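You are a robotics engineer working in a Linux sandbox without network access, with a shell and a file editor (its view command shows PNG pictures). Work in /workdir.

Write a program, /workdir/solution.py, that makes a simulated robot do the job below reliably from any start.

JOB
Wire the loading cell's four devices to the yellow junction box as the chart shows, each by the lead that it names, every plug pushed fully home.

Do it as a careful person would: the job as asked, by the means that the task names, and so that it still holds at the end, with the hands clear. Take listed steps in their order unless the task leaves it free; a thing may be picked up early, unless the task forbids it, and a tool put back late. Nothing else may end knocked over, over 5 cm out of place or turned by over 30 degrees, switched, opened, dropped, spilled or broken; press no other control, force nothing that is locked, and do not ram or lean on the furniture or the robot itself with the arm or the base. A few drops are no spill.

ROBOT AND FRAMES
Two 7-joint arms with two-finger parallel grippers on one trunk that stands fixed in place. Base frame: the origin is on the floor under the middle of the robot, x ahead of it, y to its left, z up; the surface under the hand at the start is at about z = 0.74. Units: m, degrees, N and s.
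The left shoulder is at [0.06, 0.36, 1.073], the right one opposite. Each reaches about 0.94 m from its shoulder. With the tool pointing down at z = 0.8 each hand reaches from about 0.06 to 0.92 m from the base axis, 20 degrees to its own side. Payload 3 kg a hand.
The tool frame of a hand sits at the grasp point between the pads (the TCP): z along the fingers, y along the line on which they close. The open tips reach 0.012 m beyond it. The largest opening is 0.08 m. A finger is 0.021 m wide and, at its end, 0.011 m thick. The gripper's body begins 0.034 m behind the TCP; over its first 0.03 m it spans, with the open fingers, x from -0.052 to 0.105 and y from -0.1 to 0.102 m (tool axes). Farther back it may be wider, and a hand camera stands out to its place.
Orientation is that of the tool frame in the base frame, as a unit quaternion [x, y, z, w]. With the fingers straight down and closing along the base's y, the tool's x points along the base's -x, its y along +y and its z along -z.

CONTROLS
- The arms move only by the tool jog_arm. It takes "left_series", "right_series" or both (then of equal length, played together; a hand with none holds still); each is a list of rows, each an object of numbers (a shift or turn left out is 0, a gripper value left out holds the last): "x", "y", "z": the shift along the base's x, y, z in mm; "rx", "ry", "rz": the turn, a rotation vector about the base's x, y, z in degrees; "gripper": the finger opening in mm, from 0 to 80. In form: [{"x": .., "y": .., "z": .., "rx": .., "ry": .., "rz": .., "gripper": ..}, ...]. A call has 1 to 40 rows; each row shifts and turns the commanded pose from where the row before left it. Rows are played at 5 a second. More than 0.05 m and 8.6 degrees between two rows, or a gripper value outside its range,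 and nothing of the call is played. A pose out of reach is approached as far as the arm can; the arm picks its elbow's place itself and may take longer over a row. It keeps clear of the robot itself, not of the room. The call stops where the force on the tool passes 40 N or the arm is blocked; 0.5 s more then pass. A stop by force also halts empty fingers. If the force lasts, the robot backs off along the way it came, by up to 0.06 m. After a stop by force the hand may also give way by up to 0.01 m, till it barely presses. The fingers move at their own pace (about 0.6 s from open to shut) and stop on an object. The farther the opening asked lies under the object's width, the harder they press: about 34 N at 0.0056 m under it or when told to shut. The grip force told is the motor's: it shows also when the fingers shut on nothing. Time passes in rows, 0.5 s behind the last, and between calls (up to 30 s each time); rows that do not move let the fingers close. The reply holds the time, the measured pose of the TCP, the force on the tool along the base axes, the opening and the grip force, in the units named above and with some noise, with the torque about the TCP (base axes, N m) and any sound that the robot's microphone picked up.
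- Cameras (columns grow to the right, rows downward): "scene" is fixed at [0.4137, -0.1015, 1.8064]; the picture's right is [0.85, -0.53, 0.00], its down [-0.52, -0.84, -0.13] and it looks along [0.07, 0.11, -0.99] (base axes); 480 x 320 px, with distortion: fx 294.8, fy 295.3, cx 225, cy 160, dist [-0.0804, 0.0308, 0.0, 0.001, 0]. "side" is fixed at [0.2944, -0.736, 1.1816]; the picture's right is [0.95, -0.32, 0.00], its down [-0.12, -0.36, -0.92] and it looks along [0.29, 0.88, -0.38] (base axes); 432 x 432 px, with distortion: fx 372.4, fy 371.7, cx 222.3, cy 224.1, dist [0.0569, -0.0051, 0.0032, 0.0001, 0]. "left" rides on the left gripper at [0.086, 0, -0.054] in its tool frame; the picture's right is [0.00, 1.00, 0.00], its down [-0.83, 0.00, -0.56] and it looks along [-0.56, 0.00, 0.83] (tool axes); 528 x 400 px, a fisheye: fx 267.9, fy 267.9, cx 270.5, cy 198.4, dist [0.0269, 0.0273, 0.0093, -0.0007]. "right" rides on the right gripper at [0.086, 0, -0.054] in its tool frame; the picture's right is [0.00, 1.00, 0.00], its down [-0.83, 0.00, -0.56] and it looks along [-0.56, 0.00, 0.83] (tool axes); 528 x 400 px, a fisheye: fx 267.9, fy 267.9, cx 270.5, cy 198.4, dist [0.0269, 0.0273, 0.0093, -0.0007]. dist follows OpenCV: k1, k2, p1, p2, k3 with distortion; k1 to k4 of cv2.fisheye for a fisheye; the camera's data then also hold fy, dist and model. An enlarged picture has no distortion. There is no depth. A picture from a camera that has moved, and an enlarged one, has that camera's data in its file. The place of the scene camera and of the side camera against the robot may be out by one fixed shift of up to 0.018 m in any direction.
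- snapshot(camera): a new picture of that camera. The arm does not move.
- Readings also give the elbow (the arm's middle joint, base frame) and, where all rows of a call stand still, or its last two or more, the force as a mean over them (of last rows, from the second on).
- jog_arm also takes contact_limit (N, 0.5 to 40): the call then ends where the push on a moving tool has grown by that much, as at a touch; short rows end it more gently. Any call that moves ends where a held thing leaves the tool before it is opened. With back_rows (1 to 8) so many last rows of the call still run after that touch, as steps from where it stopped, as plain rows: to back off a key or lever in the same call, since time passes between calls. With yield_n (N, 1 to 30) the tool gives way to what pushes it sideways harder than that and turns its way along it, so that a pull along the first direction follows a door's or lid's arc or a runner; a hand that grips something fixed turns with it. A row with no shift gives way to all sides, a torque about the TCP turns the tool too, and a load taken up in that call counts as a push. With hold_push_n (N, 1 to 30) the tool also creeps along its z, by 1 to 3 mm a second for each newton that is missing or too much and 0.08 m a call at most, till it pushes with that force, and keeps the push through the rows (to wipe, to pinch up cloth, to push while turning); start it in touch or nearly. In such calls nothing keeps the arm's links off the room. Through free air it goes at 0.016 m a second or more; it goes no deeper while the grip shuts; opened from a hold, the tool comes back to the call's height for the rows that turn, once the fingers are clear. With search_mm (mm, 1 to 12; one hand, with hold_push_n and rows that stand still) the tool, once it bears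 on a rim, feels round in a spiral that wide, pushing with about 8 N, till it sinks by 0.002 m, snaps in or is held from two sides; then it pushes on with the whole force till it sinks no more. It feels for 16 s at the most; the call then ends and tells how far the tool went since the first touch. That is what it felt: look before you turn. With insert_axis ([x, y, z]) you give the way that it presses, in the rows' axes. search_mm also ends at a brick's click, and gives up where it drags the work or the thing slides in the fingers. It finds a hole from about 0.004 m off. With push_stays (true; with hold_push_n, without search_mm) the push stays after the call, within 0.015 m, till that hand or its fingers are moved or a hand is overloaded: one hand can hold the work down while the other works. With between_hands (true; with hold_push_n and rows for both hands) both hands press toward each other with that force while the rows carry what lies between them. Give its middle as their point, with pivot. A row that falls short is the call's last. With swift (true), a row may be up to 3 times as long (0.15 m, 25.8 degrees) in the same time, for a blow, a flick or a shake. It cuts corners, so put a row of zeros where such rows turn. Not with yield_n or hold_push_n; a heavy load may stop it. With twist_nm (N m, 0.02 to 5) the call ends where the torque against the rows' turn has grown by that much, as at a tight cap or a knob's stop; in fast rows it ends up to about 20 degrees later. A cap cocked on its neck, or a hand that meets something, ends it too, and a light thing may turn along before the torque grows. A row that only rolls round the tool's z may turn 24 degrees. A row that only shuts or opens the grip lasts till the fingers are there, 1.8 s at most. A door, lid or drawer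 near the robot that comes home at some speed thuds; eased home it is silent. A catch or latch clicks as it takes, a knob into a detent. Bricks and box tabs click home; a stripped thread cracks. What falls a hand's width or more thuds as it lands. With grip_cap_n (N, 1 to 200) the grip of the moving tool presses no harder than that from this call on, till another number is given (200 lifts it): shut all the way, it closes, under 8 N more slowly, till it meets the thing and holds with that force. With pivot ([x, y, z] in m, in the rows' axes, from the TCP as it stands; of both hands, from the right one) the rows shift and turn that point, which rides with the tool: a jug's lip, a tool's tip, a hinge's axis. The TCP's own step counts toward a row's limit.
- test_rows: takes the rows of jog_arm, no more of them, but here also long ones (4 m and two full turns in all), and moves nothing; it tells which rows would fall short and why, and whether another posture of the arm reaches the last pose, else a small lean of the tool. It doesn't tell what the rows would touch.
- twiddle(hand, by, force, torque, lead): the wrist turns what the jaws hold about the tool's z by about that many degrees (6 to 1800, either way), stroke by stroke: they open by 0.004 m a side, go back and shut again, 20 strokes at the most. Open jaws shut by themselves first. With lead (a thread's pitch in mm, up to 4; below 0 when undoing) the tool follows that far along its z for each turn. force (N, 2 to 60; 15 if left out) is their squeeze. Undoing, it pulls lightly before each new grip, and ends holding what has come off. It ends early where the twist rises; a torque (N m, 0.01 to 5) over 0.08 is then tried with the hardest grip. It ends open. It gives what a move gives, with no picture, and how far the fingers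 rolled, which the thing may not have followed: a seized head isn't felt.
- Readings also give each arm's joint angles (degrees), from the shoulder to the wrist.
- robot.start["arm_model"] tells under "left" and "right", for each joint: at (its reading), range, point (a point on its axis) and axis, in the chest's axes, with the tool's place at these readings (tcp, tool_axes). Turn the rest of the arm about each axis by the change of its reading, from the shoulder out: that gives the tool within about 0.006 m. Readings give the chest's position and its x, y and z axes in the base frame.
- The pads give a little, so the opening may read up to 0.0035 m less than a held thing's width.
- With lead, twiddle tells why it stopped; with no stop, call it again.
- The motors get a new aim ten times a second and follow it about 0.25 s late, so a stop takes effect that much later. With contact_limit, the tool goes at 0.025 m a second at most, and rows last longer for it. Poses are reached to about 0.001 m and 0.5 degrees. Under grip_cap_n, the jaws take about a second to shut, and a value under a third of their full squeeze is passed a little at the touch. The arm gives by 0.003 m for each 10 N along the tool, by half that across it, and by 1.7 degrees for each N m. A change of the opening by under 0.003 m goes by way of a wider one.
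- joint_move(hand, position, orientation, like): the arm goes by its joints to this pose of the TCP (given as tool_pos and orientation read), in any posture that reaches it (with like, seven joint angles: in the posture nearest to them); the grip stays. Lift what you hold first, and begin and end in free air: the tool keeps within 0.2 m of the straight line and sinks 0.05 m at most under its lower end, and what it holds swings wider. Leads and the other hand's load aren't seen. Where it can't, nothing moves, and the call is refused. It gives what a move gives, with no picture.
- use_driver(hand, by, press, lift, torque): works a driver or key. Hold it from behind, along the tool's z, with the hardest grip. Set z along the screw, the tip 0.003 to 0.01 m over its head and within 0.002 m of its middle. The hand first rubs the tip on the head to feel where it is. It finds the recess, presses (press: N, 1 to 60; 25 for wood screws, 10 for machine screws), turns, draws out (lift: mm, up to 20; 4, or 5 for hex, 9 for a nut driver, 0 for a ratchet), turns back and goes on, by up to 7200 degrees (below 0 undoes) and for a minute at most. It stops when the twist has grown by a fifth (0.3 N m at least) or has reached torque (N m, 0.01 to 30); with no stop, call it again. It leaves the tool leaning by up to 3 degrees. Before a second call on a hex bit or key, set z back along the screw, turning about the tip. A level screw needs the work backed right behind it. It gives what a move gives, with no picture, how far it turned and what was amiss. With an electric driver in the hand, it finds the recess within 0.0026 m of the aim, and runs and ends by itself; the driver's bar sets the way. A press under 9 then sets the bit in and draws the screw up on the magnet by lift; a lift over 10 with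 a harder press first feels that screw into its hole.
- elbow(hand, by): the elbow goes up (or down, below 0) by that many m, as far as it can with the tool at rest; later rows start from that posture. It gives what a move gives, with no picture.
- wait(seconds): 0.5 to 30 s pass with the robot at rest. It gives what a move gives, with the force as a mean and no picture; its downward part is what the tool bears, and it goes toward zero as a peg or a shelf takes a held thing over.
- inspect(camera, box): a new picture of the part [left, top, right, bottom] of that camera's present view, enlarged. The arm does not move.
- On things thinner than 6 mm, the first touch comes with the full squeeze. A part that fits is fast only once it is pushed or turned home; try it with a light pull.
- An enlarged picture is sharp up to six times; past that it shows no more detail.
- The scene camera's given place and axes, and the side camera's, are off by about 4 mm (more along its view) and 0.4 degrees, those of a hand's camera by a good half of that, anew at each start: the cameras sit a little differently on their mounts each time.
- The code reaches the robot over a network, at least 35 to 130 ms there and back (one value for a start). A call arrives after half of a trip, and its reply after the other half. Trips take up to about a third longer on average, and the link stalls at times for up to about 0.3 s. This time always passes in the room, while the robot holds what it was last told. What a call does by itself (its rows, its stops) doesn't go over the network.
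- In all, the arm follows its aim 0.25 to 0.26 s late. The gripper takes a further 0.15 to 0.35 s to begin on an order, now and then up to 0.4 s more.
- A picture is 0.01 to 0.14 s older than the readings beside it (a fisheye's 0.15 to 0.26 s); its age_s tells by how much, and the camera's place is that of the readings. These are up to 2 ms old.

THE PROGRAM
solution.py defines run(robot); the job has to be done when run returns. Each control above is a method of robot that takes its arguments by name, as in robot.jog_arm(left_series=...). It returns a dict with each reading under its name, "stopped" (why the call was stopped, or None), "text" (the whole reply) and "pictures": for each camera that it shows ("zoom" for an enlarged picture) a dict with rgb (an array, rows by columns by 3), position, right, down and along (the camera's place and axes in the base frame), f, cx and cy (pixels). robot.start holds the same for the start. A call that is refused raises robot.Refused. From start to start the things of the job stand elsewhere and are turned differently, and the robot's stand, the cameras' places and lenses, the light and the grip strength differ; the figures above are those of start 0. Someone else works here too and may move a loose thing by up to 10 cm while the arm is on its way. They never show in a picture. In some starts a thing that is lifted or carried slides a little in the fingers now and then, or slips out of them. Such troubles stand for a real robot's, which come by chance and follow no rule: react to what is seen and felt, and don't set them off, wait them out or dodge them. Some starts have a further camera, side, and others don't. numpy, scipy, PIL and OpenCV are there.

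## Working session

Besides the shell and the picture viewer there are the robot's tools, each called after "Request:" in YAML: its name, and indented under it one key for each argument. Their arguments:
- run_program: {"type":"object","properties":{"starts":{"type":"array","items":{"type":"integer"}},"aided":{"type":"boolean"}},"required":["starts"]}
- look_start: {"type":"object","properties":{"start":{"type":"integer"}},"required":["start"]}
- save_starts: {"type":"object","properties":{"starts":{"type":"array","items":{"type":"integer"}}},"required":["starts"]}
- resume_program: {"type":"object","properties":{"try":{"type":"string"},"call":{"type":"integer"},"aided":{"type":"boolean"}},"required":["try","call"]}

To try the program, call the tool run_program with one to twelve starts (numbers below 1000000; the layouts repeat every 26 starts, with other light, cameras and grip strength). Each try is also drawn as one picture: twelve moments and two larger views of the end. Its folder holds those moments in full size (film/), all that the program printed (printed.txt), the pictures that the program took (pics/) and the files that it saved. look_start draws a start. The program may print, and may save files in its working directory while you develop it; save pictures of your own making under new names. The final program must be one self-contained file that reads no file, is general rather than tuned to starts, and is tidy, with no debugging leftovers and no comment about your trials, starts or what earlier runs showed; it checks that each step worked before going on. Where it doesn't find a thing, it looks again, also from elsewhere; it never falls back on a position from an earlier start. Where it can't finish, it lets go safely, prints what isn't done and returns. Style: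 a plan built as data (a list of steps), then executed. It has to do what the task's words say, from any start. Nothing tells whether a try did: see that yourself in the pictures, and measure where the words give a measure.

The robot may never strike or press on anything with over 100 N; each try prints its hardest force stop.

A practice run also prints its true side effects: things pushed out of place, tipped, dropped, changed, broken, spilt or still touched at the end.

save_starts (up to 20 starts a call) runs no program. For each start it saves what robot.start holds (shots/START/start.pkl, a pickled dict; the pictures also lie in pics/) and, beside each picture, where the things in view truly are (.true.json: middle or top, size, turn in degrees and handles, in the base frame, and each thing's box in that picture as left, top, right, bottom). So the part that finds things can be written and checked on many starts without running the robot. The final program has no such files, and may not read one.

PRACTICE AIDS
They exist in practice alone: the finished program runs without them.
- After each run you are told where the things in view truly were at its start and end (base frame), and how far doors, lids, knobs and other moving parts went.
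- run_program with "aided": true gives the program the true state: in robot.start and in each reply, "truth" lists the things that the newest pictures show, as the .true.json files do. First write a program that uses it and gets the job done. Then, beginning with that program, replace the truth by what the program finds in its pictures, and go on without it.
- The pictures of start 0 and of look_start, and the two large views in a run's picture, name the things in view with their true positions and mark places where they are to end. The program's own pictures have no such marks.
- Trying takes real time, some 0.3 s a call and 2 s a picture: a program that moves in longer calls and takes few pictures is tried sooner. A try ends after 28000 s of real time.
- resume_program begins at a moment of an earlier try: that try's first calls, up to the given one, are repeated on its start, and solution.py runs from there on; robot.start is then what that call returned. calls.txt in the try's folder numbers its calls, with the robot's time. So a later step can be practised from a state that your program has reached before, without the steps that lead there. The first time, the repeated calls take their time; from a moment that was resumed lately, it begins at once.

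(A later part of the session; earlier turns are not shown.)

```bash
cd /workdir && cat src/n_holds.py src/o_cell.py
```

```text
# ---------------------------------------------------------------- ways to hold a plug

# How far behind a plug's nose the TCP stands, by the tool's lean. The more it leans, the more room a fixture has.
GRIP_BACK = {14: 0.026, 22: 0.0315}
RELEASE_OPENING = 0.022


def grip_height(lean):
    """The height of the TCP at which the fingertips' lowest corner is just off the table."""
    return TABLE_Z + 0.001 + 0.012 * np.cos(np.radians(lean)) + 0.0105 * np.sin(np.radians(lean))


def well_held(lead, lean):
    """A plug in the tool's frame, as a hold with this lean takes it off the table."""
    level = Plug(lead, np.array([GRIP_BACK[lean], 0, LIE_Z - grip_height(lean)]), heading(0))
    return level.moved(stance(0, lean).inv(), 0)


def strain(arm, place, turn):
    """The cost of a pose for how near it is to the end of the arm's reach; endless beyond that."""
    spare = arm.spare_reach(place, turn)
    return 10 * max(0.06 - spare, 0) if spare > 0.02 else np.inf


@dataclass
class Hold:
    """A grip on a plug or on the cable behind it. plug is how it will lie once the fingers have shut."""
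    arm: Arm
    plug: Plug
    back: float
    yaw: float
    lean: float
    opening: float
    cost: float

    @property
    def place(self):
        return np.r_[(self.plug.nose - self.back * self.plug.axis)[:2], grip_height(self.lean)]

    @property
    def turn(self):
        return stance(self.yaw, self.lean)

    @property
    def on_cable(self):
        return self.back > PLUG_LENGTH


def hold_at(arm, lead, spot, yaw, back, lean, opening, cost, reverse=False):
    plug = Plug(lead, np.r_[spot[:2], LIE_Z] + back * heading(yaw), heading(yaw))
    hold = Hold(arm, plug, back, wrap(yaw + 180 * reverse), lean, opening, cost)
    hold.cost += strain(arm, hold.place, hold.turn) + 0.03 * max(abs(hold.yaw) - 90, 0)
    return hold


def plug_holds(arm, plug):
    """Holds on the plug's barrel. Fingers that are twisted against the plug swing it round as they shut."""
    return [hold_at(arm, plug.lead, plug.nose - back * plug.axis, plug.yaw + twist, back, lean,
                    0.023 + 0.0004 * abs(twist), 0.05 * abs(twist))
            for lean, back in GRIP_BACK.items() for twist in (0, -10, 10, -20, 20) if plug.score > 0]


def cable_holds(arm, plug, table):
    """Holds on the cable behind the plug, from either side."""
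    trail = table.cable(plug.lead, plug.tail, plug.yaw + 180, 0.12)
    return [hold_at(arm, plug.lead, spot, yaw + 180, PLUG_LENGTH + 0.005 * (k + 1), lean, 0.016, 1 + 0.08 * k + reverse, reverse)
            for k, (spot, yaw) in enumerate(trail) if k > 1 and k % 2 == 0 for lean in (0, 20) for reverse in (False, True)]


@dataclass
class Way:
    """A stance in which an arm can push a plug into a socket, unless one of the blockers is wired."""
    arm: Arm
    lean: float
    roll: Rotation
    turn: Rotation
    blockers: set
    cost: float


def ways_into(socket, sockets, arms):
    """An arm gains reach by rolling its hand about the plug toward its own shoulder."""
    ways = []
    for arm, lean, angle in itertools.product(arms, GRIP_BACK, (0, 10, 19, 27)):
        roll = Rotation.from_rotvec(-HANDS[arm.side] * angle * socket.axis, degrees=True)
        turn = roll * stance(socket.yaw, lean)
        place = socket.centre - turn.apply(well_held("", lean).nose)
        low = place - 0.03 * socket.axis - 0.01 * roll.apply(UP)
        cost = 0.01 * lean + 0.04 * angle + strain(arm, place, turn)
        if cost < np.inf and all(clearance(blocks_of(other, False), place, turn, RELEASE_OPENING) > 0.002 for other in sockets):
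            blockers = {other.name for other in sockets if other is not socket and
                        min(clearance(blocks_of(other, True), p, turn, RELEASE_OPENING) for p in (place, low)) < 0.002}
            ways.append(Way(arm, lean, roll, turn, blockers, cost))
    return ways


# ---------------------------------------------------------------- looking at the cell

# From where the hands look for the sockets: x, y to each one's own side, z and the lean.
LOOKOUTS = ((0.45, 0.21, 1.05, 20), (0.38, 0.28, 1.03, 25), (0.50, 0.15, 1.00, 15))
# From where the cameras map the table: back from the row of sockets, and aside from its middle.
OVERLOOKS = ((0.24, 0.26), (0.10, 0.16), (0.20, 0.46))


class Cell:
    """The robot with what it has seen and done in the cell."""

    def __init__(self, robot):
        self.robot = robot
        self.arms = [Arm(robot, side) for side in HANDS]
        self.sockets, self.chart, self.ways = {}, {}, {}
        self.wired, self.unsure = set(), set()
        self.maps, self.loose, self.table_edge = [], [], None
        self.misses, self.shifts = [], dict.fromkeys(LEADS, 0)

    @property
    def middle(self):
        """The middle of the box's row of ports."""
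        return (self.sockets["port 1"].centre + self.sockets[f"port {PORTS}"].centre) / 2

    def blocks(self):
        return [block for name, socket in self.sockets.items() for block in blocks_of(socket, name in self.wired)]

    def open_sockets(self, lead):
        return [name for name in self.chart if self.chart[name] == lead and name not in self.wired]

    def ends(self, lead):
        """The lead's plugs as far as they are known, wired or loose."""
        wired = [self.sockets[name] for name in self.wired if self.chart[name] == lead]
        return [Plug(lead, s.centre, s.axis) for s in wired] + [plug for plug in self.loose if plug.lead == lead]

    def park(self, arm):
        place = np.array([0.42, 0.48 * HANDS[arm.side], 1.05])
        if np.linalg.norm(arm.place - place) > 0.02:
            arm.move(place, stance())

    def go(self, arm, *poses, **options):
        """Moves one arm through free air, with the other out of its way."""
        for other in self.arms:
            if other is not arm:
                self.park(other)
        return arm.follow(poses, rest=2, **options)

    def survey(self):
        """Finds the sockets, reads the chart and works out how each socket can be reached."""
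        views = []
        for x, y, z, lean in LOOKOUTS:
            travel({arm: [([x, y * HANDS[arm.side], z], stance(0, lean))] for arm in self.arms}, opening=0.08, rest=2)
            views += [(arm, arm.look(np.r_[arm.place[:2] + [0.25, 0], SOCKET_Z], 0.3)) for arm in self.arms]
            self.sockets = find_sockets([view for _, view in views])
            if len(self.sockets) == PORTS + len(DEVICES):
                break
        else:
            raise Setback("the junction box and the four devices were not all found")
        self.measure_sockets(views)
        self.read_chart()
        self.ways = {name: ways_into(self.sockets[name], self.sockets.values(), self.arms) for name in self.chart}

    def measure_sockets(self, views):
        """Looks at the sockets from several sides, which also tells how each camera sits on its mount."""
        row = sorted(self.sockets.values(), key=lambda socket: socket.centre[1])
        for arm in self.arms:
            own = row[::-HANDS[arm.side]][:len(row) // 2]
            target = (own[0].centre + own[-1].centre) / 2
            for yaw, lean, distance in ((-30, 25, 0.3), (0, -5, 0.3), (30, 25, 0.3), (0, 22, 0.24)):
                self.go(arm, arm.within_reach(*arm.viewpoint(target, distance, yaw * HANDS[arm.side], lean, 3)))
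                views.append((arm, arm.look(target, 0.18)))
        rims = [(arm, view, socket, trace_rim(view, socket, DISC_R)) for arm, view in views for socket in row
                if view.holds(socket.centre, 5)]
        mounts = adjust_sockets(self.sockets, [(arm.side, view, socket.name, view.project(rim[1]))
                                               for arm, view, socket, rim in rims if rim])
        for arm in self.arms:
            arm.mount = mounts[arm.side]

    def read_chart(self):
        """Looks at the chart from place after place, until two readings agree."""
        readings = []
        for aside, arm in itertools.product((0.0, 0.1, -0.1), self.arms[::-1]):
            target = self.middle + [0.17, aside, 0.09]
            self.go(arm, arm.viewpoint(target, 0.54, -12 * HANDS[arm.side], 30, 4))
            self.chart = read_chart(arm.look(target, 0.36)) or {}
            if self.chart and self.chart in readings:
                return
            readings.append(self.chart)
        self.chart = {}
        raise Setback("the chart could not be read")

    def map_table(self, view, centre, radius, cell):
        near = self.table_edge or self.middle[0] - 0.42
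        low, high = np.array(centre[:2]) - radius, np.array(centre[:2]) + radius
        low[0], high[0] = max(low[0], near), min(high[0], self.middle[0] + 0.08)
        return TableMap(view, low, high, cell, self.blocks())

    def map_at(self, place):
        """The map that shows this place from most nearly above."""
        return min(self.maps, key=lambda table: apart(table.view.place, place) - table.at(table.seen, [place])[0])

    def look_over(self):
        """Maps the table and lists the loose plugs, looking from more places while some are missing."""
        self.maps, turn = [], stance(0, -15)
        for back, aside in OVERLOOKS:
            eyes = {arm: np.r_[self.middle[:2] + [-back, aside * HANDS[arm.side]], TABLE_Z + 0.4] for arm in self.arms}
            paths = {arm: [arm.within_reach(eye - turn.apply(arm.eye), turn)] for arm, eye in eyes.items()}
            travel(paths, opening=0.08, rest=2)
            for arm, eye in eyes.items():
                arm.straighten(*paths[arm][0])
                centre = np.array([self.middle[0] - 0.16, eye[1], TABLE_Z])
                self.maps.append(self.map_table(arm.look(centre, 0.35), centre, 0.4, 0.00125))
            self.table_edge = self.table_edge or max(table.places(table.seen)[:, 0].min() for table in self.maps)
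            sightings = [Plug(p.lead, p.nose, p.axis, p.score - 0.5 * apart(p.nose, table.view.place))
                         for table in self.maps for p in table.plugs]
            self.loose = [plug for lead in LEADS for plug in
                          [p for p in distinct(sightings) if p.lead == lead][:len(self.open_sockets(lead))]]
            if len(self.loose) == len(self.chart) - len(self.wired):
                return
        for lead in set(self.chart.values()):
            if len(self.ends(lead)) < 2:
                self.loose += self.lost_end(lead)

    def lost_end(self, lead):
        """A stand-in, with no score, for a plug that is not seen: it lies where the cable goes out of sight."""
        trails = []
        for table in self.maps:
            starts = [(table.view.on_plane(table.view.project(end.tail - 0.015 * end.axis), UP * LIE_Z, UP), end.yaw + 180)
                      for end in self.ends(lead)]
            spots = spread_out(table.places(table.leads[lead]), 0.08)
            for start, yaw in starts or [(np.r_[spot, LIE_Z], yaw) for spot in spots for yaw in (0, 90, 180, 270)]:
                trail = table.cable(lead, start, yaw, CABLE_LENGTH)
                for other in self.maps if trail else ():
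                    trail += other.cable(lead, *trail[-1], CABLE_LENGTH - 0.005 * len(trail))
                trails.append(trail)
        return [Plug(lead, place + PLUG_LENGTH * heading(yaw), heading(yaw))
                for place, yaw in max(trails, key=len, default=[])[8:][-1:]]

    def look_closely(self, arm, plug):
        """A fine map round the plug and the plug as it lies now; its score is nought if it is not seen."""
        centre = (plug.middle + plug.tail) / 2
        place = np.array([min(centre[0] + 0.036, self.middle[0] - 0.01), centre[1], TABLE_Z + 0.17])
        self.go(arm, arm.within_reach(place, stance()), opening=0.08)
        table = self.map_table(arm.look(centre, 0.1), centre, 0.11, 0.0007)
        near = [p for p in table.plugs if p.lead == plug.lead and apart(p.middle, plug.middle) < 0.07]
        if not near:
            return table, Plug(plug.lead, plug.nose, plug.axis)
        rough = min(near, key=lambda p: apart(p.middle, plug.middle))
        fitted = fit_lying(table.view, rough, 0.01)
        return table, fitted if fitted.score > 0.45 else rough

    def usable(self, holds, table):
        """The holds that leave the hand room, each with the leads that are in its way."""
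        blocks, kept = self.blocks(), []
        for hold in holds:
            if hold.cost < np.inf and clearance(blocks, hold.place, hold.turn, hold.opening) > 0.003:
                hold.cost += MISS_COST * sum(apart(hold.place, place) < 0.008 for place in self.misses)
                kept.append((hold, table.in_the_way(hold)))
        return kept

    def grips(self, plug, table):
        return self.usable([hold for arm in self.arms for hold in plug_holds(arm, plug)], table)

    def free_spot(self, arm, plug, socket, held, turn):
        """The cost of the best place to lay a plug that is bound for the socket, and the hand's place for it."""
        others = sorted(self.ends(plug.lead), key=lambda end: apart(end.nose, plug.nose) + (end.nose[2] > TABLE_Z + 0.03))
        anchor = others[-1].nose if len(others) > 1 else socket.centre
        ways = [way for way in self.ways[socket.name] if not way.blockers & self.wired]
        spots = [(np.inf, None)]
        for x, y in grid(self.middle[0] - np.arange(0.07, 0.2, 0.03), anchor[1] + np.arange(-0.27, 0.28, 0.02)):
            laid = Plug(plug.lead, np.array([x, y, LIE_Z]), turn.apply(held.axis))
            place = laid.nose - turn.apply(held.nose)
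            onward = min((way.cost + strain(way.arm, laid.tail + 0.008 * UP, stance(0, way.lean)) for way in ways),
                         default=np.inf)
            crossing = (y - anchor[1]) * (plug.nose[1] - anchor[1]) < 0
            cost = (strain(arm, place, turn) + onward + unrest(abs(y - anchor[1])) + crossing
                    + 3 * apart(laid.nose, plug.nose) + 2 * (apart(laid.nose, plug.nose) < 0.025))
            if cost < min(spot[0] for spot in spots):
                spots.append((cost + 40 * self.map_at(laid.middle).litter(laid), place))
        return min(spots, key=lambda spot: spot[0])
```

```bash
cd /workdir && cat src/p_plan.py src/q_actions.py
```

```text
# ---------------------------------------------------------------- the plan

# Costs that steer the order of the work; a plain pick and push costs next to nothing.
SHIFT_COST, CROWD_COST, MISS_COST = 4.0, 6.5, 5.0


@dataclass
class Step:
    action: str
    socket: str
    plug: Plug = None


def unrest(gap):
    """The cost of leaving a loose plug this far beside its lead's other one: it springs away or is dragged."""
    return 25 * max(0.1 - gap, 0) + 15 * max(gap - 0.24, 0)


def cable_course(a, b):
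    """Roughly where the cable between two plugs comes to lie, as a curve of its length."""
    t = np.linspace(0, 1, 60)[:, None]
    curves = np.array([(1 - t) ** 3 * a.tail + 3 * t * (1 - t) ** 2 * (a.tail - h * a.axis)
                       + 3 * t ** 2 * (1 - t) * (b.tail - h * b.axis) + t ** 3 * b.tail for h in np.arange(0.02, 0.3, 0.01)])
    lengths = np.linalg.norm(np.diff(curves, axis=1), axis=2).sum(1)
    return np.vstack([curves[np.abs(lengths - CABLE_LENGTH).argmin()], a.middle, b.middle])


def best_grip(grips, ways, wired, moved=frozenset()):
    """The cheapest hold and way that go together, after their cost. Leads that will have moved are in no one's way."""
    return min(((way.cost + hold.cost + CROWD_COST * bool(crowd - moved), hold, way)
                for way in ways if not way.blockers & wired
                for hold, crowd in grips if hold.arm is way.arm and hold.lean == way.lean),
               key=lambda option: option[0], default=(np.inf, None, None))


def shift_cost(cell, lead):
    return SHIFT_COST + 1.5 * cell.shifts[lead]


def plan_wiring(cell):
    """The steps that wire the loose plugs, in the order that keeps the leads most out of each other's way."""
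    grips = {plug: cell.grips(plug, cell.map_at(plug.middle)) for plug in cell.loose}

    @functools.cache
    def cover(plug, lead, placed):
        """How likely the lead is to lie over the plug once these of its own plugs are in their sockets."""
        sockets = {end: cell.sockets[name] for end, name in placed}
        ends = [Plug(lead, sockets[end].centre, sockets[end].axis) if end in sockets else end for end in cell.ends(lead)]
        if lead == plug.lead or len(ends) < 2:
            return 0.0
        return np.exp(-(np.linalg.norm((cable_course(*ends) - plug.middle)[:, :2], axis=1).min() / 0.035) ** 2)

    @functools.cache
    def handling(plug, name, wired, moved):
        return best_grip(grips[plug], cell.ways[name], wired, moved)[0]

    @functools.cache
    def best(placed):
        plugs, wired = {plug for plug, _ in placed}, frozenset(cell.wired | {name for _, name in placed})
        moved = frozenset(plug.lead for plug in plugs)
        options = []
        for plug in (plug for plug in cell.loose if plug not in plugs):
            covered = sum(cover(plug, lead, frozenset(p for p in placed if p[0].lead == lead)) for lead in moved)
            trailing = [other for other in cell.loose if other.lead == plug.lead and other not in plugs | {plug}]
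            for name in (name for name in cell.open_sockets(plug.lead) if name not in wired):
                centre, direct = cell.sockets[name].centre, handling(plug, name, wired, moved)
                cost = min(direct + 3 * covered, shift_cost(cell, plug.lead)) + apart(plug.nose, centre)
                for other in trailing:
                    side = np.sign(other.nose[1] - plug.nose[1])
                    cost += 2 * apart(plug.nose, centre) + unrest(side * (other.nose[1] - centre[1]))
                steps = [Step("shift", name, plug)] * bool(direct > shift_cost(cell, plug.lead))
                later_cost, later_steps = best(placed | {(plug, name)})
                options.append((cost + later_cost, steps + [Step("connect", name, plug), Step("check", name)] + later_steps))
        return min(options, key=lambda option: option[0], default=(0.0, []))

    return best(frozenset())[1]


def build_plan(cell):
    """All that is left to do, as things lie now. It ends with a last look at every plug."""
    if cell.unsure:
        return [Step("check", name) for name in cell.unsure]
    if len(cell.wired) < len(cell.chart):
        cell.look_over()
    else:
        cell.loose = []
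    wiring = plan_wiring(cell)
    names = cell.wired | {step.socket for step in wiring}
    return wiring + [Step("check", name) for name in sorted(names, key=lambda name: cell.sockets[name].centre[1])]


# ---------------------------------------------------------------- handling

SAFE_Z = TABLE_Z + 0.165


def miss(cell, hold, why):
    """Notes that a hold did not work, so that another is tried next time."""
    cell.misses.append(hold.place)
    return Setback(f"the {hold.plug.lead} lead {why}")


def hover(cell, hold):
    """Brings the open fingers over the hold. The elbow is swung aside, or the wrist might turn over as the hand leans."""
    arm, above = hold.arm, np.r_[hold.place[:2], SAFE_Z]
    cell.go(arm, arm.within_reach(above, stance()), opening=hold.opening)
    arm.set_elbow(0.2)
    poses = [(above, hold.turn), (hold.place + 0.055 * UP, hold.turn)]
    if not arm.reaches(poses + [(hold.place, hold.turn)]) or not arm.follow(poses, rest=2):
        raise miss(cell, hold, "is out of the hand's reach")


def sight(hold, plug):
    """The hold once more, for the plug as it is seen from just above it when it lies still."""
    twist = wrap(hold.yaw - plug.yaw)
    for _ in range(8):
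        seen = fit_lying(hold.arm.look(plug.middle, 0.045), plug, 0.007)
        if seen.score < 0.4:
            break
        if apart(seen.middle, plug.middle) < 0.003:
            return hold_at(hold.arm, plug.lead, seen.nose - hold.back * seen.axis, seen.yaw + twist,
                           hold.back, hold.lean, hold.opening, 0.0)
        plug = seen
    raise Setback(f"the {plug.lead} plug has moved")


def pick(cell, hold, plug):
    """Grips the plug or its cable and checks that the fingers have shut on it."""
    arm = hold.arm
    hover(cell, hold)
    if not hold.on_cable:
        hold = sight(hold, plug)
    arm.follow([(hold.place + 0.035 * UP, hold.turn), (hold.place + 0.016 * UP, hold.turn)], step=0.015, rest=1)
    if not arm.move(hold.place, hold.turn, step=0.004, contact_limit=5):
        if arm.place[2] > hold.place[2] + 0.0025:
            raise miss(cell, hold, "has something under the fingers")
        arm.move(arm.place + 0.0005 * UP)
    arm.grip(0.0)
    if not (0.002 < arm.read("opening") < 0.0075 if hold.on_cable else 0.0115 < arm.read("opening") < 0.0155):
        raise miss(cell, hold, "was not gripped")
    arm.held = hold.plug.moved(hold.turn.inv(), -hold.turn.inv().apply(hold.place))


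def check_grip(arm):
    if arm.read("opening") < 0.002 or arm.reply["stopped"]:
        raise Setback(f"the {arm.held.lead} lead slipped or was held back")


def carry(cell, arm, place, turn):
    """Takes the held plug along the row of sockets: low and gently, but over the plugs that are wired."""
    start, start_turn, blocks = arm.aim, arm.aim_turn, cell.blocks()
    low, high = sorted((start[1], place[1]))
    last_end = len(cell.open_sockets(arm.held.lead)) == 1
    spans = [[end.nose[1] for end in cell.ends(lead) if end.nose[2] > TABLE_Z + 0.03] for lead in LEADS]
    over = any(span and min(span) < high + 0.03 and max(span) > low - 0.03 for span in spans)
    height = TABLE_Z + (0.065 + np.linalg.norm(arm.held.nose) if over else 0.04)
    swing = (turn * start_turn.inv()).as_rotvec()
    for offing in (0.06, 0.08, 0.1, 0.13, 0.16):
        a, b = (np.array([min(p[0], cell.middle[0] - offing), p[1], height]) for p in (start, place))
        if all(clearance(blocks, a + t * (b - a), Rotation.from_rotvec(t * swing) * start_turn, 0.016) > 0.008
               for t in np.linspace(0, 1, 20)):
            break
    poses = [(np.r_[start[:2], height], start_turn), (a, start_turn), (b, turn), (np.r_[place[:2], height], turn), (place, turn)]
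    arrived = arm.follow(poses, step=0.014 if last_end else 0.008, rest=2)
    check_grip(arm)
    if not arrived:
        raise Setback(f"the {arm.held.lead} plug could not be taken all the way")


def release(arm, away):
    """Opens the fingers a little and draws them off along this way."""
    arm.held = None
    arm.grip(RELEASE_OPENING)
    arm.move(arm.aim + 0.035 * unit(away), step=0.015)
    arm.move(np.r_[arm.aim[:2], max(SAFE_Z, arm.aim[2])])


def lay_down(cell, arm, place, turn):
    carry(cell, arm, place + 0.012 * UP, turn)
    arm.move(place, turn, step=0.004, contact_limit=3)
    release(arm, UP)


def shift(cell, step):
    """Lays a plug that cannot be taken to its socket as it lies in a place from where it can."""
    socket = cell.sockets[step.socket]
    nearer = max(cell.arms, key=lambda arm: arm.spare_reach(step.plug.tail, stance()))
    table, plug = cell.look_closely(nearer, step.plug)
    step.plug.nose, step.plug.axis, step.plug.score = plug.nose, plug.axis, plug.score
    grips = cell.grips(plug, table)
    if best_grip(grips, cell.ways[socket.name], cell.wired)[0] <= shift_cost(cell, plug.lead):
        return
    grips += cell.usable([hold for arm in cell.arms for hold in cable_holds(arm, plug, table)], table)
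    options = []
    for arm in cell.arms:
        ranked = [(hold.cost + CROWD_COST * bool(crowd), hold) for hold, crowd in grips if hold.arm is arm]
        for cost, hold in sorted(ranked, key=lambda option: option[0])[:1]:
            turn = stance(np.clip(hold.yaw - hold.plug.yaw, -85, 85), hold.lean)
            held = hold.plug.moved(hold.turn.inv(), -hold.turn.inv().apply(hold.place))
            spot_cost, place = cell.free_spot(arm, plug, socket, held, turn)
            options.append((cost + spot_cost, hold, place, turn, held))
    cell.shifts[plug.lead] += 1
    cost, hold, place, turn, held = min(options, key=lambda option: option[0], default=(np.inf,) * 5)
    if cost == np.inf:
        raise Setback(f"the {plug.lead} lead offers no hold")
    pick(cell, hold, plug)
    lay_down(cell, hold.arm, place, turn)
    laid = held.moved(turn, place)
    step.plug.nose, step.plug.axis = laid.nose, laid.axis


def square(cell, way, socket):
    """The tool's turn that points the held plug into the socket, as far as the hand has room for it."""
    held, blocks = way.arm.held, cell.blocks()
    swing = Rotation.align_vectors([socket.axis], [way.turn.apply(held.axis)])[0].as_rotvec(degrees=True)
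    for share in (1.0, 0.7, 0.4, 0.0):
        turn = Rotation.from_rotvec(share * swing, degrees=True) * way.turn
        place = socket.centre - turn.apply(held.nose)
        if ((1 - share) * np.linalg.norm(swing) < 7 and clearance(blocks, place, turn, RELEASE_OPENING) > -0.001
                and way.arm.spare_reach(place, turn) > 0.012):
            return turn
    raise Setback(f"the {held.lead} plug sits badly in the fingers")


def before(way, socket, turn):
    """The pose that has the held plug a little short of the socket and low, so that the camera sees both."""
    return socket.centre - 0.03 * socket.axis - 0.01 * way.roll.apply(UP) - turn.apply(way.arm.held.nose), turn


def line_up(cell, way, socket):
    """The pose that has the held plug home, from a picture of both the plug and the hole."""
    arm, level = way.arm, stance(0, way.lean)
    for _ in range(4):
        view = arm.look(socket.centre - 0.035 * socket.axis, 0.025)
        to_level = level * arm.turn.inv()
        seen = fit_gripped(view.moved(to_level, -to_level.apply(arm.place)), arm.held.moved(level, 0))
        depth = (seen.nose - seen.axis * seen.nose[0] / seen.axis[0])[2]
        if seen.score < 0.5 or depth < LIE_Z - grip_height(way.lean) - 0.0042:
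            raise Setback(f"the {arm.held.lead} plug sits badly in the fingers")
        arm.held = seen.moved(level.inv(), 0)
        turn, hole = square(cell, way, socket), trace_rim(view, socket, HOLE_R)
        place, _ = before(way, socket, turn)
        if hole and (turn * arm.turn.inv()).magnitude() < 0.06:
            break
        arm.move(place, turn, step=0.008, rest=2)
    pin = arm.held.nose + 0.5 * PIN_LENGTH * arm.held.axis
    return (hole[0] if hole else socket.centre) + 0.5 * PIN_LENGTH * socket.axis - turn.apply(pin), turn


def push_home(cell, way, socket):
    """Pushes the held plug in till it snaps home and lets go. After two vain tries it feels for the hole."""
    arm = way.arm
    for attempt in range(3):
        home, turn = line_up(cell, way, socket)
        ready = home - (PIN_LENGTH + 0.004) * socket.axis
        cell.unsure.add(socket.name)
        arm.move(ready, turn, step=0.008, rest=1)
        if attempt < 2:
            arm.follow([(ready, turn), (home + 0.007 * socket.axis, turn)], step=0.002, contact_limit=17)
        else:
            arm.move(arm.aim, rest=2, hold_push_n=16, search_mm=4, insert_axis=socket.axis.tolist())
        if arm.listen("snap"):
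            release(arm, way.roll.apply(UP) - 0.4 * socket.axis)
            return
        arm.follow([(home - 0.02 * socket.axis, turn), before(way, socket, turn)], step=0.005, rest=2)
        check_grip(arm)
    way.cost += 1
    raise Setback(f"the {arm.held.lead} plug did not go into {socket.name}")


def connect(cell, step):
    """Takes a loose plug to its socket and pushes it home."""
    socket, ways = cell.sockets[step.socket], cell.ways[step.socket]
    _, hold, _ = best_grip(cell.grips(step.plug, cell.map_at(step.plug.middle)), ways, cell.wired)
    arm = hold.arm if hold else max(cell.arms, key=lambda arm: arm.spare_reach(step.plug.tail, stance()))
    table, plug = cell.look_closely(arm, step.plug)
    cost, hold, way = best_grip(cell.grips(plug, table), ways, cell.wired)
    if cost > shift_cost(cell, plug.lead):
        cell.misses += [hold.place for hold in plug_holds(arm, step.plug)[::5]]
        raise Setback(f"the {plug.lead} plug cannot be taken as it lies")
    pick(cell, hold, plug)
    carry(cell, way.arm, *before(way, socket, way.turn))
    push_home(cell, way, socket)


def inspect_socket(cell, socket):
    """The plug that is in the socket as seen from above, and how far it stands off."""
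    place = socket.centre - 0.08 * socket.axis + 0.12 * UP
    arm = max(cell.arms, key=lambda arm: arm.spare_reach(place, stance()) + 0.3 * (apart(arm.place, place) < 0.08))
    for aside in (0.0, 0.04, -0.04):
        cell.go(arm, arm.within_reach(place + [0, aside, 0], stance()), opening=0.08)
        view = arm.look(socket.centre - 0.015 * socket.axis, 0.035)
        plug = fit_seated(view, socket, cell.chart[socket.name])
        if plug.score > 0.42:
            gap = seat_gap(view, socket, plug)
            return Plug(plug.lead, socket.centre - gap * plug.axis, plug.axis), gap
    raise Setback(f"there is no plug in {socket.name}")


def reseat(cell, socket, plug):
    """Takes hold of a plug that is only part of the way in, draws it out and pushes it home anew."""
    way = min((way for way in cell.ways[socket.name] if not way.blockers & cell.wired), key=lambda way: way.cost)
    arm, held = way.arm, well_held(plug.lead, way.lean)
    place = plug.middle - way.turn.apply(held.middle)
    above = place + 0.035 * unit(way.roll.apply(UP) - 0.4 * socket.axis)
    cell.go(arm, (np.r_[above[:2], SAFE_Z], way.turn), (above, way.turn), opening=0.026)
    arm.move(place, way.turn, step=0.004, contact_limit=5)
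    arm.grip(0.0)
    arm.held = held
    arm.follow([(place - 0.015 * socket.axis, way.turn), before(way, socket, way.turn)], step=0.005, rest=2)
    check_grip(arm)
    push_home(cell, way, socket)


def check(cell, step):
    """Makes sure that the socket holds its plug fully home."""
    socket = cell.sockets[step.socket]
    cell.wired.discard(socket.name)
    cell.unsure.discard(socket.name)
    plug, gap = inspect_socket(cell, socket)
    if gap > 0.0021:
        cell.unsure.add(socket.name)
        reseat(cell, socket, plug)
        raise Setback(f"the plug in {socket.name} was not home")
    cell.wired.add(socket.name)


def let_go(cell, step):
    """After a setback: lays down what a hand still holds and lifts both hands clear."""
    for arm in cell.arms:
        if arm.held and arm.read("opening") > 0.002:
            turn = stance(0, 14)
            _, place = cell.free_spot(arm, arm.held.moved(arm.turn, arm.place), cell.sockets[step.socket], arm.held, turn)
            try:
                if place is not None:
                    lay_down(cell, arm, np.r_[place[:2], max(place[2], grip_height(14))], turn)
            except Setback:
                pass
        if arm.held or arm.place[2] < SAFE_Z - 0.02:
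            release(arm, UP - 0.2 * heading(0))


# ---------------------------------------------------------------- the job

ACTIONS = {"shift": shift, "connect": connect, "check": check}
MOST_SETBACKS = 20


def execute(cell):
    """Works through the plan. It is drawn up anew after a setback and once a plug is in, as the leads have moved."""
    plan, setbacks = build_plan(cell), 0
    while plan:
        step, wired = plan.pop(0), set(cell.wired)
        try:
            ACTIONS[step.action](cell, step)
            if cell.wired == wired:
                continue
        except (Setback, cell.robot.Refused) as setback:
            print(f"{step.action} for {step.socket}: {setback}")
            let_go(cell, step)
            setbacks += 1
        plan = build_plan(cell) if setbacks < MOST_SETBACKS else []


def run(robot):
    cell = Cell(robot)
    try:
        cell.survey()
        execute(cell)
    except Setback as setback:
        print(f"Nothing is wired: {setback}.")
    for arm in cell.arms:
        cell.park(arm)
    for name in sorted(set(cell.chart) - cell.wired):
        print(f"Not done: the {cell.chart[name]} lead is not home in {name}.")
    if cell.chart and len(cell.wired) == len(cell.chart):
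        print("All four devices are wired as the chart shows.")
```

```bash
cd /workdir && cat src/b_view.py src/d_plug.py src/f_leads.py
```

```text
# ---------------------------------------------------------------- pictures

class View:
    """An enlarged, undistorted picture with its camera's pose, put right by the mount's known error."""

    def __init__(self, picture, mount=None):
        self.rgb = np.asarray(picture["rgb"], np.float32)
        self.f, self.centre = float(picture["f"]), np.array([picture["cx"], picture["cy"]], float)
        self.told_place = np.array(picture["position"], float)
        self.told_axes = Rotation.from_matrix(np.array([picture[k] for k in ("right", "down", "along")]).T).as_matrix()
        self.correct(np.zeros(6) if mount is None else mount)

    def correct(self, mount):
        """mount: the camera's true shift (m) and turn (rad) in its own axes."""
        self.place = self.told_place + self.told_axes @ mount[:3]
        self.axes = self.told_axes @ Rotation.from_rotvec(mount[3:]).as_matrix()

    def moved(self, turn, shift):
        other = copy.copy(self)
        other.place, other.axes = turn.apply(self.place) + shift, turn.as_matrix() @ self.axes
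        return other

    def project(self, points):
        q = (np.asarray(points, float) - self.place) @ self.axes
        return q[..., :2] / np.maximum(q[..., 2:], 1e-4) * self.f + self.centre

    def depth(self, points):
        return (np.asarray(points, float) - self.place) @ self.axes[:, 2]

    def rays(self, pixels):
        xy = (np.asarray(pixels, float) - self.centre) / self.f
        return np.concatenate([xy, np.ones_like(xy[..., :1])], -1) @ self.axes.T

    def on_plane(self, pixels, point, normal):
        rays = self.rays(pixels)
        return self.place + rays * (np.dot(point - self.place, normal) / (rays @ normal))[..., None]

    def holds(self, points, margin=0.0):
        uv = self.project(points)
        limit = np.array(self.rgb.shape[1::-1]) - 1 - margin
        return np.all((uv >= margin) & (uv <= limit), -1) & (self.depth(points) > 0.01)

    def sample(self, pixels, image=None):
        """Colours at a two-dimensional array of pixel places."""
        pixels = np.asarray(pixels, np.float32)
        return cv2.remap(self.rgb if image is None else image, pixels[..., 0], pixels[..., 1], cv2.INTER_LINEAR,
                         borderMode=cv2.BORDER_REPLICATE)

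    def colours(self, points):
        return self.sample(self.project(points))


def peak_offset(values):
    """For each row of values, the column of its highest value, to a fraction."""
    k = np.clip(values.argmax(1), 1, values.shape[1] - 2)
    a, b, c = (values[np.arange(len(k)), k + d] for d in (-1, 0, 1))
    return k + np.clip(0.5 * (a - c) / np.minimum(a - 2 * b + c, -1e-6), -0.5, 0.5)


# ---------------------------------------------------------------- plugs

@dataclass(eq=False)
class Plug:
    """A plug's pose: nose is the middle of the nut's front face, and axis points along the pin."""
    lead: str
    nose: np.ndarray
    axis: np.ndarray
    score: float = 0.0

    @property
    def yaw(self):
        return bearing(self.axis)

    @property
    def middle(self):
        return self.nose - 0.021 * self.axis

    @property
    def tail(self):
        return self.nose - PLUG_LENGTH * self.axis

    def moved(self, turn, shift):
        return Plug(self.lead, turn.apply(self.nose) + shift, turn.apply(self.axis), self.score)

    def nudged(self, x):
        """Shifted along, across and over its axis (m) and turned about its barrel in yaw and pitch."""
        side = heading(self.yaw + 90)
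        over = heading(self.yaw, rise(self.axis) + 90)
        axis = unit(self.axis + np.tan(np.radians(x[3])) * side + np.tan(np.radians(x[4])) * over)
        middle = self.middle + x[0] * self.axis + x[1] * side + x[2] * over
        return Plug(self.lead, middle + 0.021 * axis, axis, self.score)


def plug_contours(plug, eye, gripped):
    """Points on the plug's rims and flanks as seen from the eye, with each one's tangent.

    Their number does not depend on the pose, so the same points can be followed while the pose is fitted.
    Of a gripped plug, the parts that lie against the pads are left out.
    """
    back = -plug.axis
    behind = (eye - plug.nose) @ back
    toward = eye - plug.nose - behind * back
    distance, toward = np.linalg.norm(toward), unit(toward)
    aside = np.cross(back, toward)

    def spokes(angles):
        return np.outer(np.cos(angles), toward) + np.outer(np.sin(angles), aside)

    points, tangents = [], []
    shoulder = np.r_[-55:56:10, 125:236:10] if gripped else np.r_[-175:176:10]
    for (s, radius), degrees in ((PROFILE[0], np.r_[-54:55:6]), (PROFILE[1], np.r_[-54:55:6]),
                                 (PROFILE[2], shoulder), (PROFILE[4], np.r_[-120:121:20])):
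        points.append(plug.nose + s * back + radius * spokes(np.radians(degrees)))
        tangents.append(spokes(np.radians(degrees + 90)))
    for (s0, r0), (s1, r1) in () if gripped else (PROFILE[1:3], PROFILE[3:5]):
        slope = (r0 - r1) / (s1 - s0)
        limb = np.arccos(np.clip((r0 - (behind - s0) * slope) / distance, -1, 1))
        for spoke in spokes(np.array([limb, -limb])):
            a, b = plug.nose + s0 * back + r0 * spoke, plug.nose + s1 * back + r1 * spoke
            points.append(np.linspace(a, b, 12)[1:-1])
            tangents.append(np.tile(unit(b - a), (10, 1)))
    return np.vstack(points), np.vstack(tangents)


def in_plain_sight(plug, eye, points):
    """Which of the points on the plug are hidden neither by the plug nor by the start of its cable."""
    way = points[:, None] + unit(eye - points)[:, None] * np.linspace(0.002, 0.06, 20)[None, :, None]
    s = (plug.nose - way) @ plug.axis
    off = np.linalg.norm(way - plug.nose + s[..., None] * plug.axis, axis=2)
    radius = np.interp(s, *np.array(PROFILE + [(PLUG_LENGTH + 1e-4, 1.3 * CABLE_R)]).T, left=0)
    return np.all(off > radius - 0.00005, 1)


def fit_plug(view, guess, spread, starts, gripped=False):
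    """Fits the plug's outline to the picture's edges.

    spread: how far the guess may be off, in the order of Plug.nudged. starts: nudges to begin from.
    The score of the result is the share of the outline that lies on an edge.
    """
    blur = max(1.0, 0.00014 * view.f / view.depth(guess.middle))
    tones = cv2.GaussianBlur(np.log(view.rgb + 15.0), (0, 0), blur)
    slopes = [cv2.Sobel(tones, cv2.CV_32F, *d, scale=blur / 8) for d in ((1, 0), (0, 1))]
    spread = np.asarray(spread, float)

    def outline(x):
        plug = guess.nudged(x)
        points, tangents = plug_contours(plug, view.place, gripped)
        uv = view.project(points)
        along = unit(view.project(points + 1e-4 * tangents) - uv)
        return uv, along[:, ::-1] * [1, -1], in_plain_sight(plug, view.place, points) & view.holds(points, 3)

    def edges(uv, normals, offsets):
        """How sharp an edge that runs with the outline lies at each offset from each of its points."""
        pixels = uv[:, None] + normals[:, None] * offsets[None, :, None]
        gx, gy = (view.sample(pixels, slope) for slope in slopes)
        nx, ny = normals[:, 0, None, None], normals[:, 1, None, None]
        across, along = np.linalg.norm(gx * nx + gy * ny, axis=2), np.linalg.norm(gx * ny - gy * nx, axis=2)
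        return np.maximum(across - 0.5 * along, 0)

    def merit(x, slack):
        uv, normals, shown = outline(x)
        sharp = edges(uv, normals, np.linspace(-slack, slack, 5) * blur).max(1)
        return float((sharp / (sharp + 0.04))[shown].sum() / (0.7 * shown.sum() + 0.25 * len(shown)))

    def refine(x):
        for reach in (6, 4, 2.5, 2.5):
            uv, normals, shown = outline(x)
            offsets = np.linspace(-reach, reach, 29) * blur
            sharp = edges(uv, normals, offsets)
            found = np.interp(peak_offset(sharp * np.exp(-0.7 * (offsets / offsets[-1]) ** 2)), np.arange(29), offsets)
            trust = shown * sharp.max(1) / (sharp.max(1) + 0.04)
            nearby = [plug_contours(guess.nudged(x + 0.01 * d), view.place, gripped)[0] for d in np.diag(spread)]
            effect = 100 * ((view.project(nearby) - uv) * normals).sum(2).T
            step = np.zeros(5)
            for scale in (0.6 * reach, 0.4 * reach, 0.3 * reach):
                weight = trust / (1 + ((found - effect @ step) / (scale * blur)) ** 2) ** 2 / blur ** 2
                step = np.linalg.solve(effect.T @ (effect * weight[:, None]) + np.eye(5),
                                       effect.T @ (found * weight) - x / spread)
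            x = x + step * spread
        return x

    def doubt(x):
        return 0.004 * np.sum((x / spread) ** 2)

    ranked = sorted((np.asarray(x, float) for x in starts), key=lambda x: doubt(x) - merit(x, 3.0))
    best = max(map(refine, [np.zeros(5)] + ranked[:8]), key=lambda x: merit(x, 0.7) - doubt(x))
    plug = guess.nudged(best)
    plug.score = merit(best, 0.7)
    return plug


def grid(*values):
    return np.array(list(itertools.product(*values)), float)


def fit_lying(view, guess, doubt):
    """Fits a plug that lies on the table within doubt of the guess."""
    starts = grid(np.arange(-1.3, 0.71, 0.1) * doubt, np.arange(-0.45, 0.46, 0.15) * doubt, [0], (-6, 0, 6), [0])
    return fit_plug(view, guess, [0.5 * doubt, 0.25 * doubt, 0.0008, 4, 2], starts)


def fit_gripped(view, guess):
    """Fits a plug between the pads, which stand upright in the view's frame; it may have slid or tipped there."""
    starts = grid([0], (-0.0012, 0, 0.0012), np.arange(-0.006, 0.0031, 0.0007), [0], (-5, 0, 5))
    plug = fit_plug(view, guess, [0.002, 0.0015, 0.002, 0.7, 2], starts, True)
    if plug.score > 0.68:
        return plug
    starts = grid(np.arange(-0.009, 0.0091, 0.003), [0], np.arange(-0.009, 0.0051, 0.001), [0], np.arange(-24, 25, 6))
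    return max(plug, fit_plug(view, guess, [0.005, 0.0015, 0.004, 0.7, 10], starts, True), key=lambda p: p.score)


def fit_seated(view, socket, lead):
    """Fits the plug in a socket; it may stand proud of it, or hang from it by its pin."""
    starts = [(-gap, 0, -0.024 * np.sin(np.radians(droop)), yaw, droop)
              for gap, yaw, droop in grid(np.arange(-0.002, 0.0101, 0.001), (-4, 0, 4), (0, 10, 20))]
    return fit_plug(view, Plug(lead, socket.centre, socket.axis), [0.005, 0.002, 0.003, 3, 6], starts)


def seat_gap(view, socket, plug):
    """How far a plug stands off its socket: its nut's back rim is measured against the upper rim of the socket's disc."""
    centres = socket.centre + grid(*[np.arange(-0.004, 0.0041, 0.0002)] * 2) @ [UP, heading(socket.yaw + 90)]
    arc = socket.ring(DISC_R + np.array([-0.0006, 0.0004, 0.0011]), 32, np.zeros(3))[:17]
    inner, outer, beyond = (np.log(view.colours(centres[:, None] + ring).min(2) + 15.0) for ring in arc.swapaxes(0, 1))
    score = np.sqrt(np.maximum(inner - outer - np.abs(outer - beyond), 0)).mean(1)
    over = PROFILE[1][1] * UP
    top = centres[score >= 0.97 * score.max()].mean(0) + over
    rim = view.on_plane(view.project(plug.nose - NUT_LENGTH * plug.axis + over), top, UP)
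    return float((top - rim) @ socket.axis) - NUT_LENGTH


# ---------------------------------------------------------------- leads on the table

def hidden_by(view, blocks):
    """The pixels in which the blocks or the camera's own open fingers may stand."""
    rows, columns = np.indices(view.rgb.shape[:2])
    aside, down = np.abs(columns - view.centre[0]) / view.f, (rows - view.centre[1]) / view.f
    hidden = (((down > 0.27) & (aside > 0.28)) | (down > 0.55)).astype(np.uint8)
    for block in blocks:
        corners = block.corners()
        if view.depth(corners).min() > 0.01:
            cv2.fillConvexPoly(hidden, cv2.convexHull(view.project(corners).round().astype(np.int32)), 1)
    return cv2.dilate(hidden, np.ones((5, 5), np.uint8))


class TableMap:
    """A stretch of the table seen from straight above: which lead covers each cell, and the plugs that lie there."""

    def __init__(self, view, low, high, cell, blocks):
        self.view, self.low, self.cell = view, np.array(low[:2], float), cell
        xs, ys = (np.arange(low[k], high[k], cell) for k in (0, 1))
        points = np.stack(np.broadcast_arrays(xs[:, None], ys[None, :], LIE_Z), -1)
        pixels = view.project(points)
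        self.seen = view.holds(points, 1) & (view.sample(pixels, hidden_by(view, blocks)) == 0)
        self.shade = self.against_table(view.sample(pixels) + 1.0)
        red, green, blue = np.moveaxis(self.shade / (self.shade.sum(2, keepdims=True) + 0.15), 2, 0)
        found = {"blue": (blue - red > 0.17) & (blue - green > 0.05),
                 "green": green - np.maximum(red, blue) > 0.09,
                 "yellow": (green - blue > 0.17) & (red - blue > 0.2) & (red < 1.45 * green)}
        coloured, tone = np.any(list(found.values()), 0), self.shade.max(2)
        plain = self.seen & ~self.grown(coloured, 0.001)
        shadowed = self.grown(self.grown(coloured, 0.004, cv2.MORPH_OPEN), 0.011)
        found["black"] = plain & (tone < np.where(shadowed, 0.36, 0.45))
        self.leads = {lead: self.grown(mask & self.seen, 0.0016, cv2.MORPH_CLOSE) for lead, mask in found.items()}
        glossy = self.grown(plain & (tone < 0.48), 0.0032, cv2.MORPH_CLOSE) & plain & (tone < 0.85)
        self.plugs = distinct([plug for lead, mask in {**self.leads, "black": glossy}.items()
                               for plug in self.find_plugs(lead, mask)])
        for plug in self.plugs:
            ends = (plug.nose - np.outer([0.028, -0.003], plug.axis))[:, :2]
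            pixels = ((ends - self.low) / cell).round().astype(int)[:, ::-1].tolist()
            cv2.line(self.leads[plug.lead].view(np.uint8), *pixels, 1, int(0.012 / cell))

    def grown(self, mask, radius, operation=cv2.MORPH_DILATE):
        disk = cv2.getStructuringElement(cv2.MORPH_ELLIPSE, (2 * round(radius / self.cell) + 1,) * 2)
        return cv2.morphologyEx(mask.astype(np.uint8), operation, disk) > 0

    def against_table(self, rgb):
        """Every cell's colour as a share of the bare table's there. What lies off the table counts as unseen."""
        if self.seen.sum() < 100:
            return np.ones_like(rgb)
        hue = rgb / rgb.sum(2, keepdims=True)
        level = np.median(rgb[self.seen])
        cast = np.median(hue[self.seen & (rgb.mean(2) > 0.5 * level)], 0)
        bare = self.seen & (np.abs(hue - cast).max(2) < 0.04) & (rgb.mean(2) > 0.4 * level)
        for k in (0, 1):
            seen, count = self.seen.sum(k), bare.sum(k)
            off = ndimage.binary_opening((count < 0.3 * seen) & (seen * self.cell > 0.1), np.ones(int(0.025 / self.cell)))
            stretches, _ = ndimage.label(~off)
            self.seen &= np.expand_dims(stretches == np.bincount(stretches, count * ~off).argmax(), k)
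        bare &= self.seen
        balanced = rgb / (3 * cast)
        grey = balanced.mean(2)
        for _ in range(2):
            weight = bare.astype(np.float32)
            total, count = (cv2.GaussianBlur(a, (0, 0), 0.012 / self.cell) for a in (grey * weight, weight))
            light = (total + 0.001 * level) / (count + 0.001)
            bare &= grey > 0.7 * light
        return balanced / light[..., None]

    def at(self, layer, points):
        """A layer's values under the points; 0 outside the map."""
        index = (np.asarray(points)[..., :2] - self.low) / self.cell
        return ndimage.map_coordinates(layer, np.moveaxis(index, -1, 0), output=np.float32, order=1)

    def places(self, mask):
        return self.low + np.argwhere(mask) * self.cell

    def cable(self, lead, start, yaw, length):
        """Places and bearings every 5 mm along a lead's cable from a start on it, as far as it can be followed."""
        trail, place, bends = [], np.array(start, float), np.arange(-45, 46, 3)
        for _ in range(int(length / 0.005)):
            ways = heading(yaw + bends, 0 * bends).T
            cover = self.at(self.leads[lead], place + ways[:, None] * np.arange(0.003, 0.019, 0.0015)[:, None]).mean(1)
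            weight = np.maximum(cover - 0.7 * cover.max(), 0)
            if cover.max() < 0.3:
                break
            yaw = wrap(yaw + bends @ weight / weight.sum())
            place = place + 0.005 * heading(yaw)
            trail.append((place, yaw))
        return trail

    def in_the_way(self, hold):
        """The leads that lie across this hold, or where its fingers would come down."""
        half = hold.opening / 2 + FINGER_THICKNESS + 0.001
        steps = grid(np.arange(-0.011, 0.0121, 0.001), np.arange(-half, half, 0.001))
        points = hold.place + steps @ [heading(hold.yaw), heading(hold.yaw + 90)]
        beside = np.abs(steps[:, 1]) > hold.opening / 2 + 0.003
        return {lead for lead, mask in self.leads.items()
                if self.at(mask, points[beside] if lead == hold.plug.lead else points).sum() > 10}

    def litter(self, plug):
        """The share of the table round this pose of a plug that other leads cover or that is not seen."""
        steps = grid(np.arange(-0.075, 0.02, 0.002), np.arange(-0.036, 0.037, 0.002))
        points = plug.nose + steps @ [plug.axis, heading(plug.yaw + 90)]
        free = self.seen & ~np.any([mask for lead, mask in self.leads.items() if lead != plug.lead], 0)
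        return 1 - np.average(self.at(free, points), weights=0.045 - np.abs(steps[:, 1]))

    def find_plugs(self, lead, mask):
        """The places where the mask has the shape of a plug."""
        covered = np.any([other for name, other in self.leads.items() if name != lead], 0) | ~self.seen
        likely = np.where(mask, 1.0, 0.4 * covered).astype(np.float32)
        bulky = ndimage.uniform_filter(mask.astype(np.float32), int(0.011 / self.cell) | 1) > 0.68
        labels, count = ndimage.label(bulky)
        along, across = np.meshgrid(np.arange(-0.056, 0.0101, 0.002), np.arange(-0.012, 0.0121, 0.0015))
        radius = np.interp(-along, *np.array(PROFILE[1:] + [(PLUG_LENGTH + 1e-4, CABLE_R)]).T)
        inside = (np.abs(across) < radius - 0.0005) & (along < -NUT_LENGTH)
        outside = (np.abs(across) > radius + 0.0015) | (along > -NUT_LENGTH + 0.002)
        nut = (np.abs(across) < 0.006) & (along > -NUT_LENGTH + 0.002) & (along < 0.004)
        weight = inside / inside.sum() - 0.7 * outside / outside.sum() - 0.3 * nut / nut.sum()

        def best_at(spot, yaws, shifts):
            c, s = (f(np.radians(yaws))[:, None, None, None] for f in (np.cos, np.sin))
            u, v = along + 0.022 + shifts[:, 0, None, None], across + shifts[:, 1, None, None]
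            score = (self.at(likely, spot + np.stack([u * c - v * s, u * s + v * c], -1)) * weight).sum((2, 3))
            i, j = np.unravel_index(score.argmax(), score.shape)
            nose = np.r_[spot, LIE_Z] + heading(yaws[i]) * (0.022 + shifts[j, 0]) + heading(yaws[i] + 90) * shifts[j, 1]
            return Plug(lead, nose, heading(yaws[i]), float(score[i, j]))

        found = []
        for label in range(1, count + 1):
            cells = self.places(labels == label)
            for spot in spread_out(cells[np.argsort(np.linalg.norm(cells - cells.mean(0), axis=1))], 0.014)[:4]:
                rough = best_at(spot, np.arange(0.0, 360, 12), grid(np.arange(-0.009, 0.01, 0.003), (-0.003, 0, 0.003)))
                if rough.score > 0.35:
                    found.append(best_at(rough.nose[:2] - 0.022 * rough.axis[:2], rough.yaw + np.arange(-9.0, 10, 3),
                                         grid(np.arange(-0.003, 0.0031, 0.001), np.arange(-0.002, 0.0021, 0.0007))))
        return [plug for plug in found
                if plug.score > 0.6 and self.at(self.seen, [plug.nose, plug.middle, plug.tail]).min() > 0.5]


def spread_out(points, gap):
    """The points, without those that lie within the gap of an earlier one."""
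    kept = []
    while len(points):
        kept.append(points[0])
        points = points[np.linalg.norm(points - points[0], axis=1) > gap]
    return kept


def distinct(plugs):
    """The plugs, the clearest first, without second sightings of the same one."""
    kept = []
    for plug in sorted(plugs, key=lambda plug: -plug.score):
        offsets = [(plug.middle - other.middle, other.axis) for other in kept]
        if all(abs(d @ axis) > 0.03 or np.linalg.norm(d - (d @ axis) * axis) > 0.011 for d, axis in offsets):
            kept.append(plug)
    return kept
```

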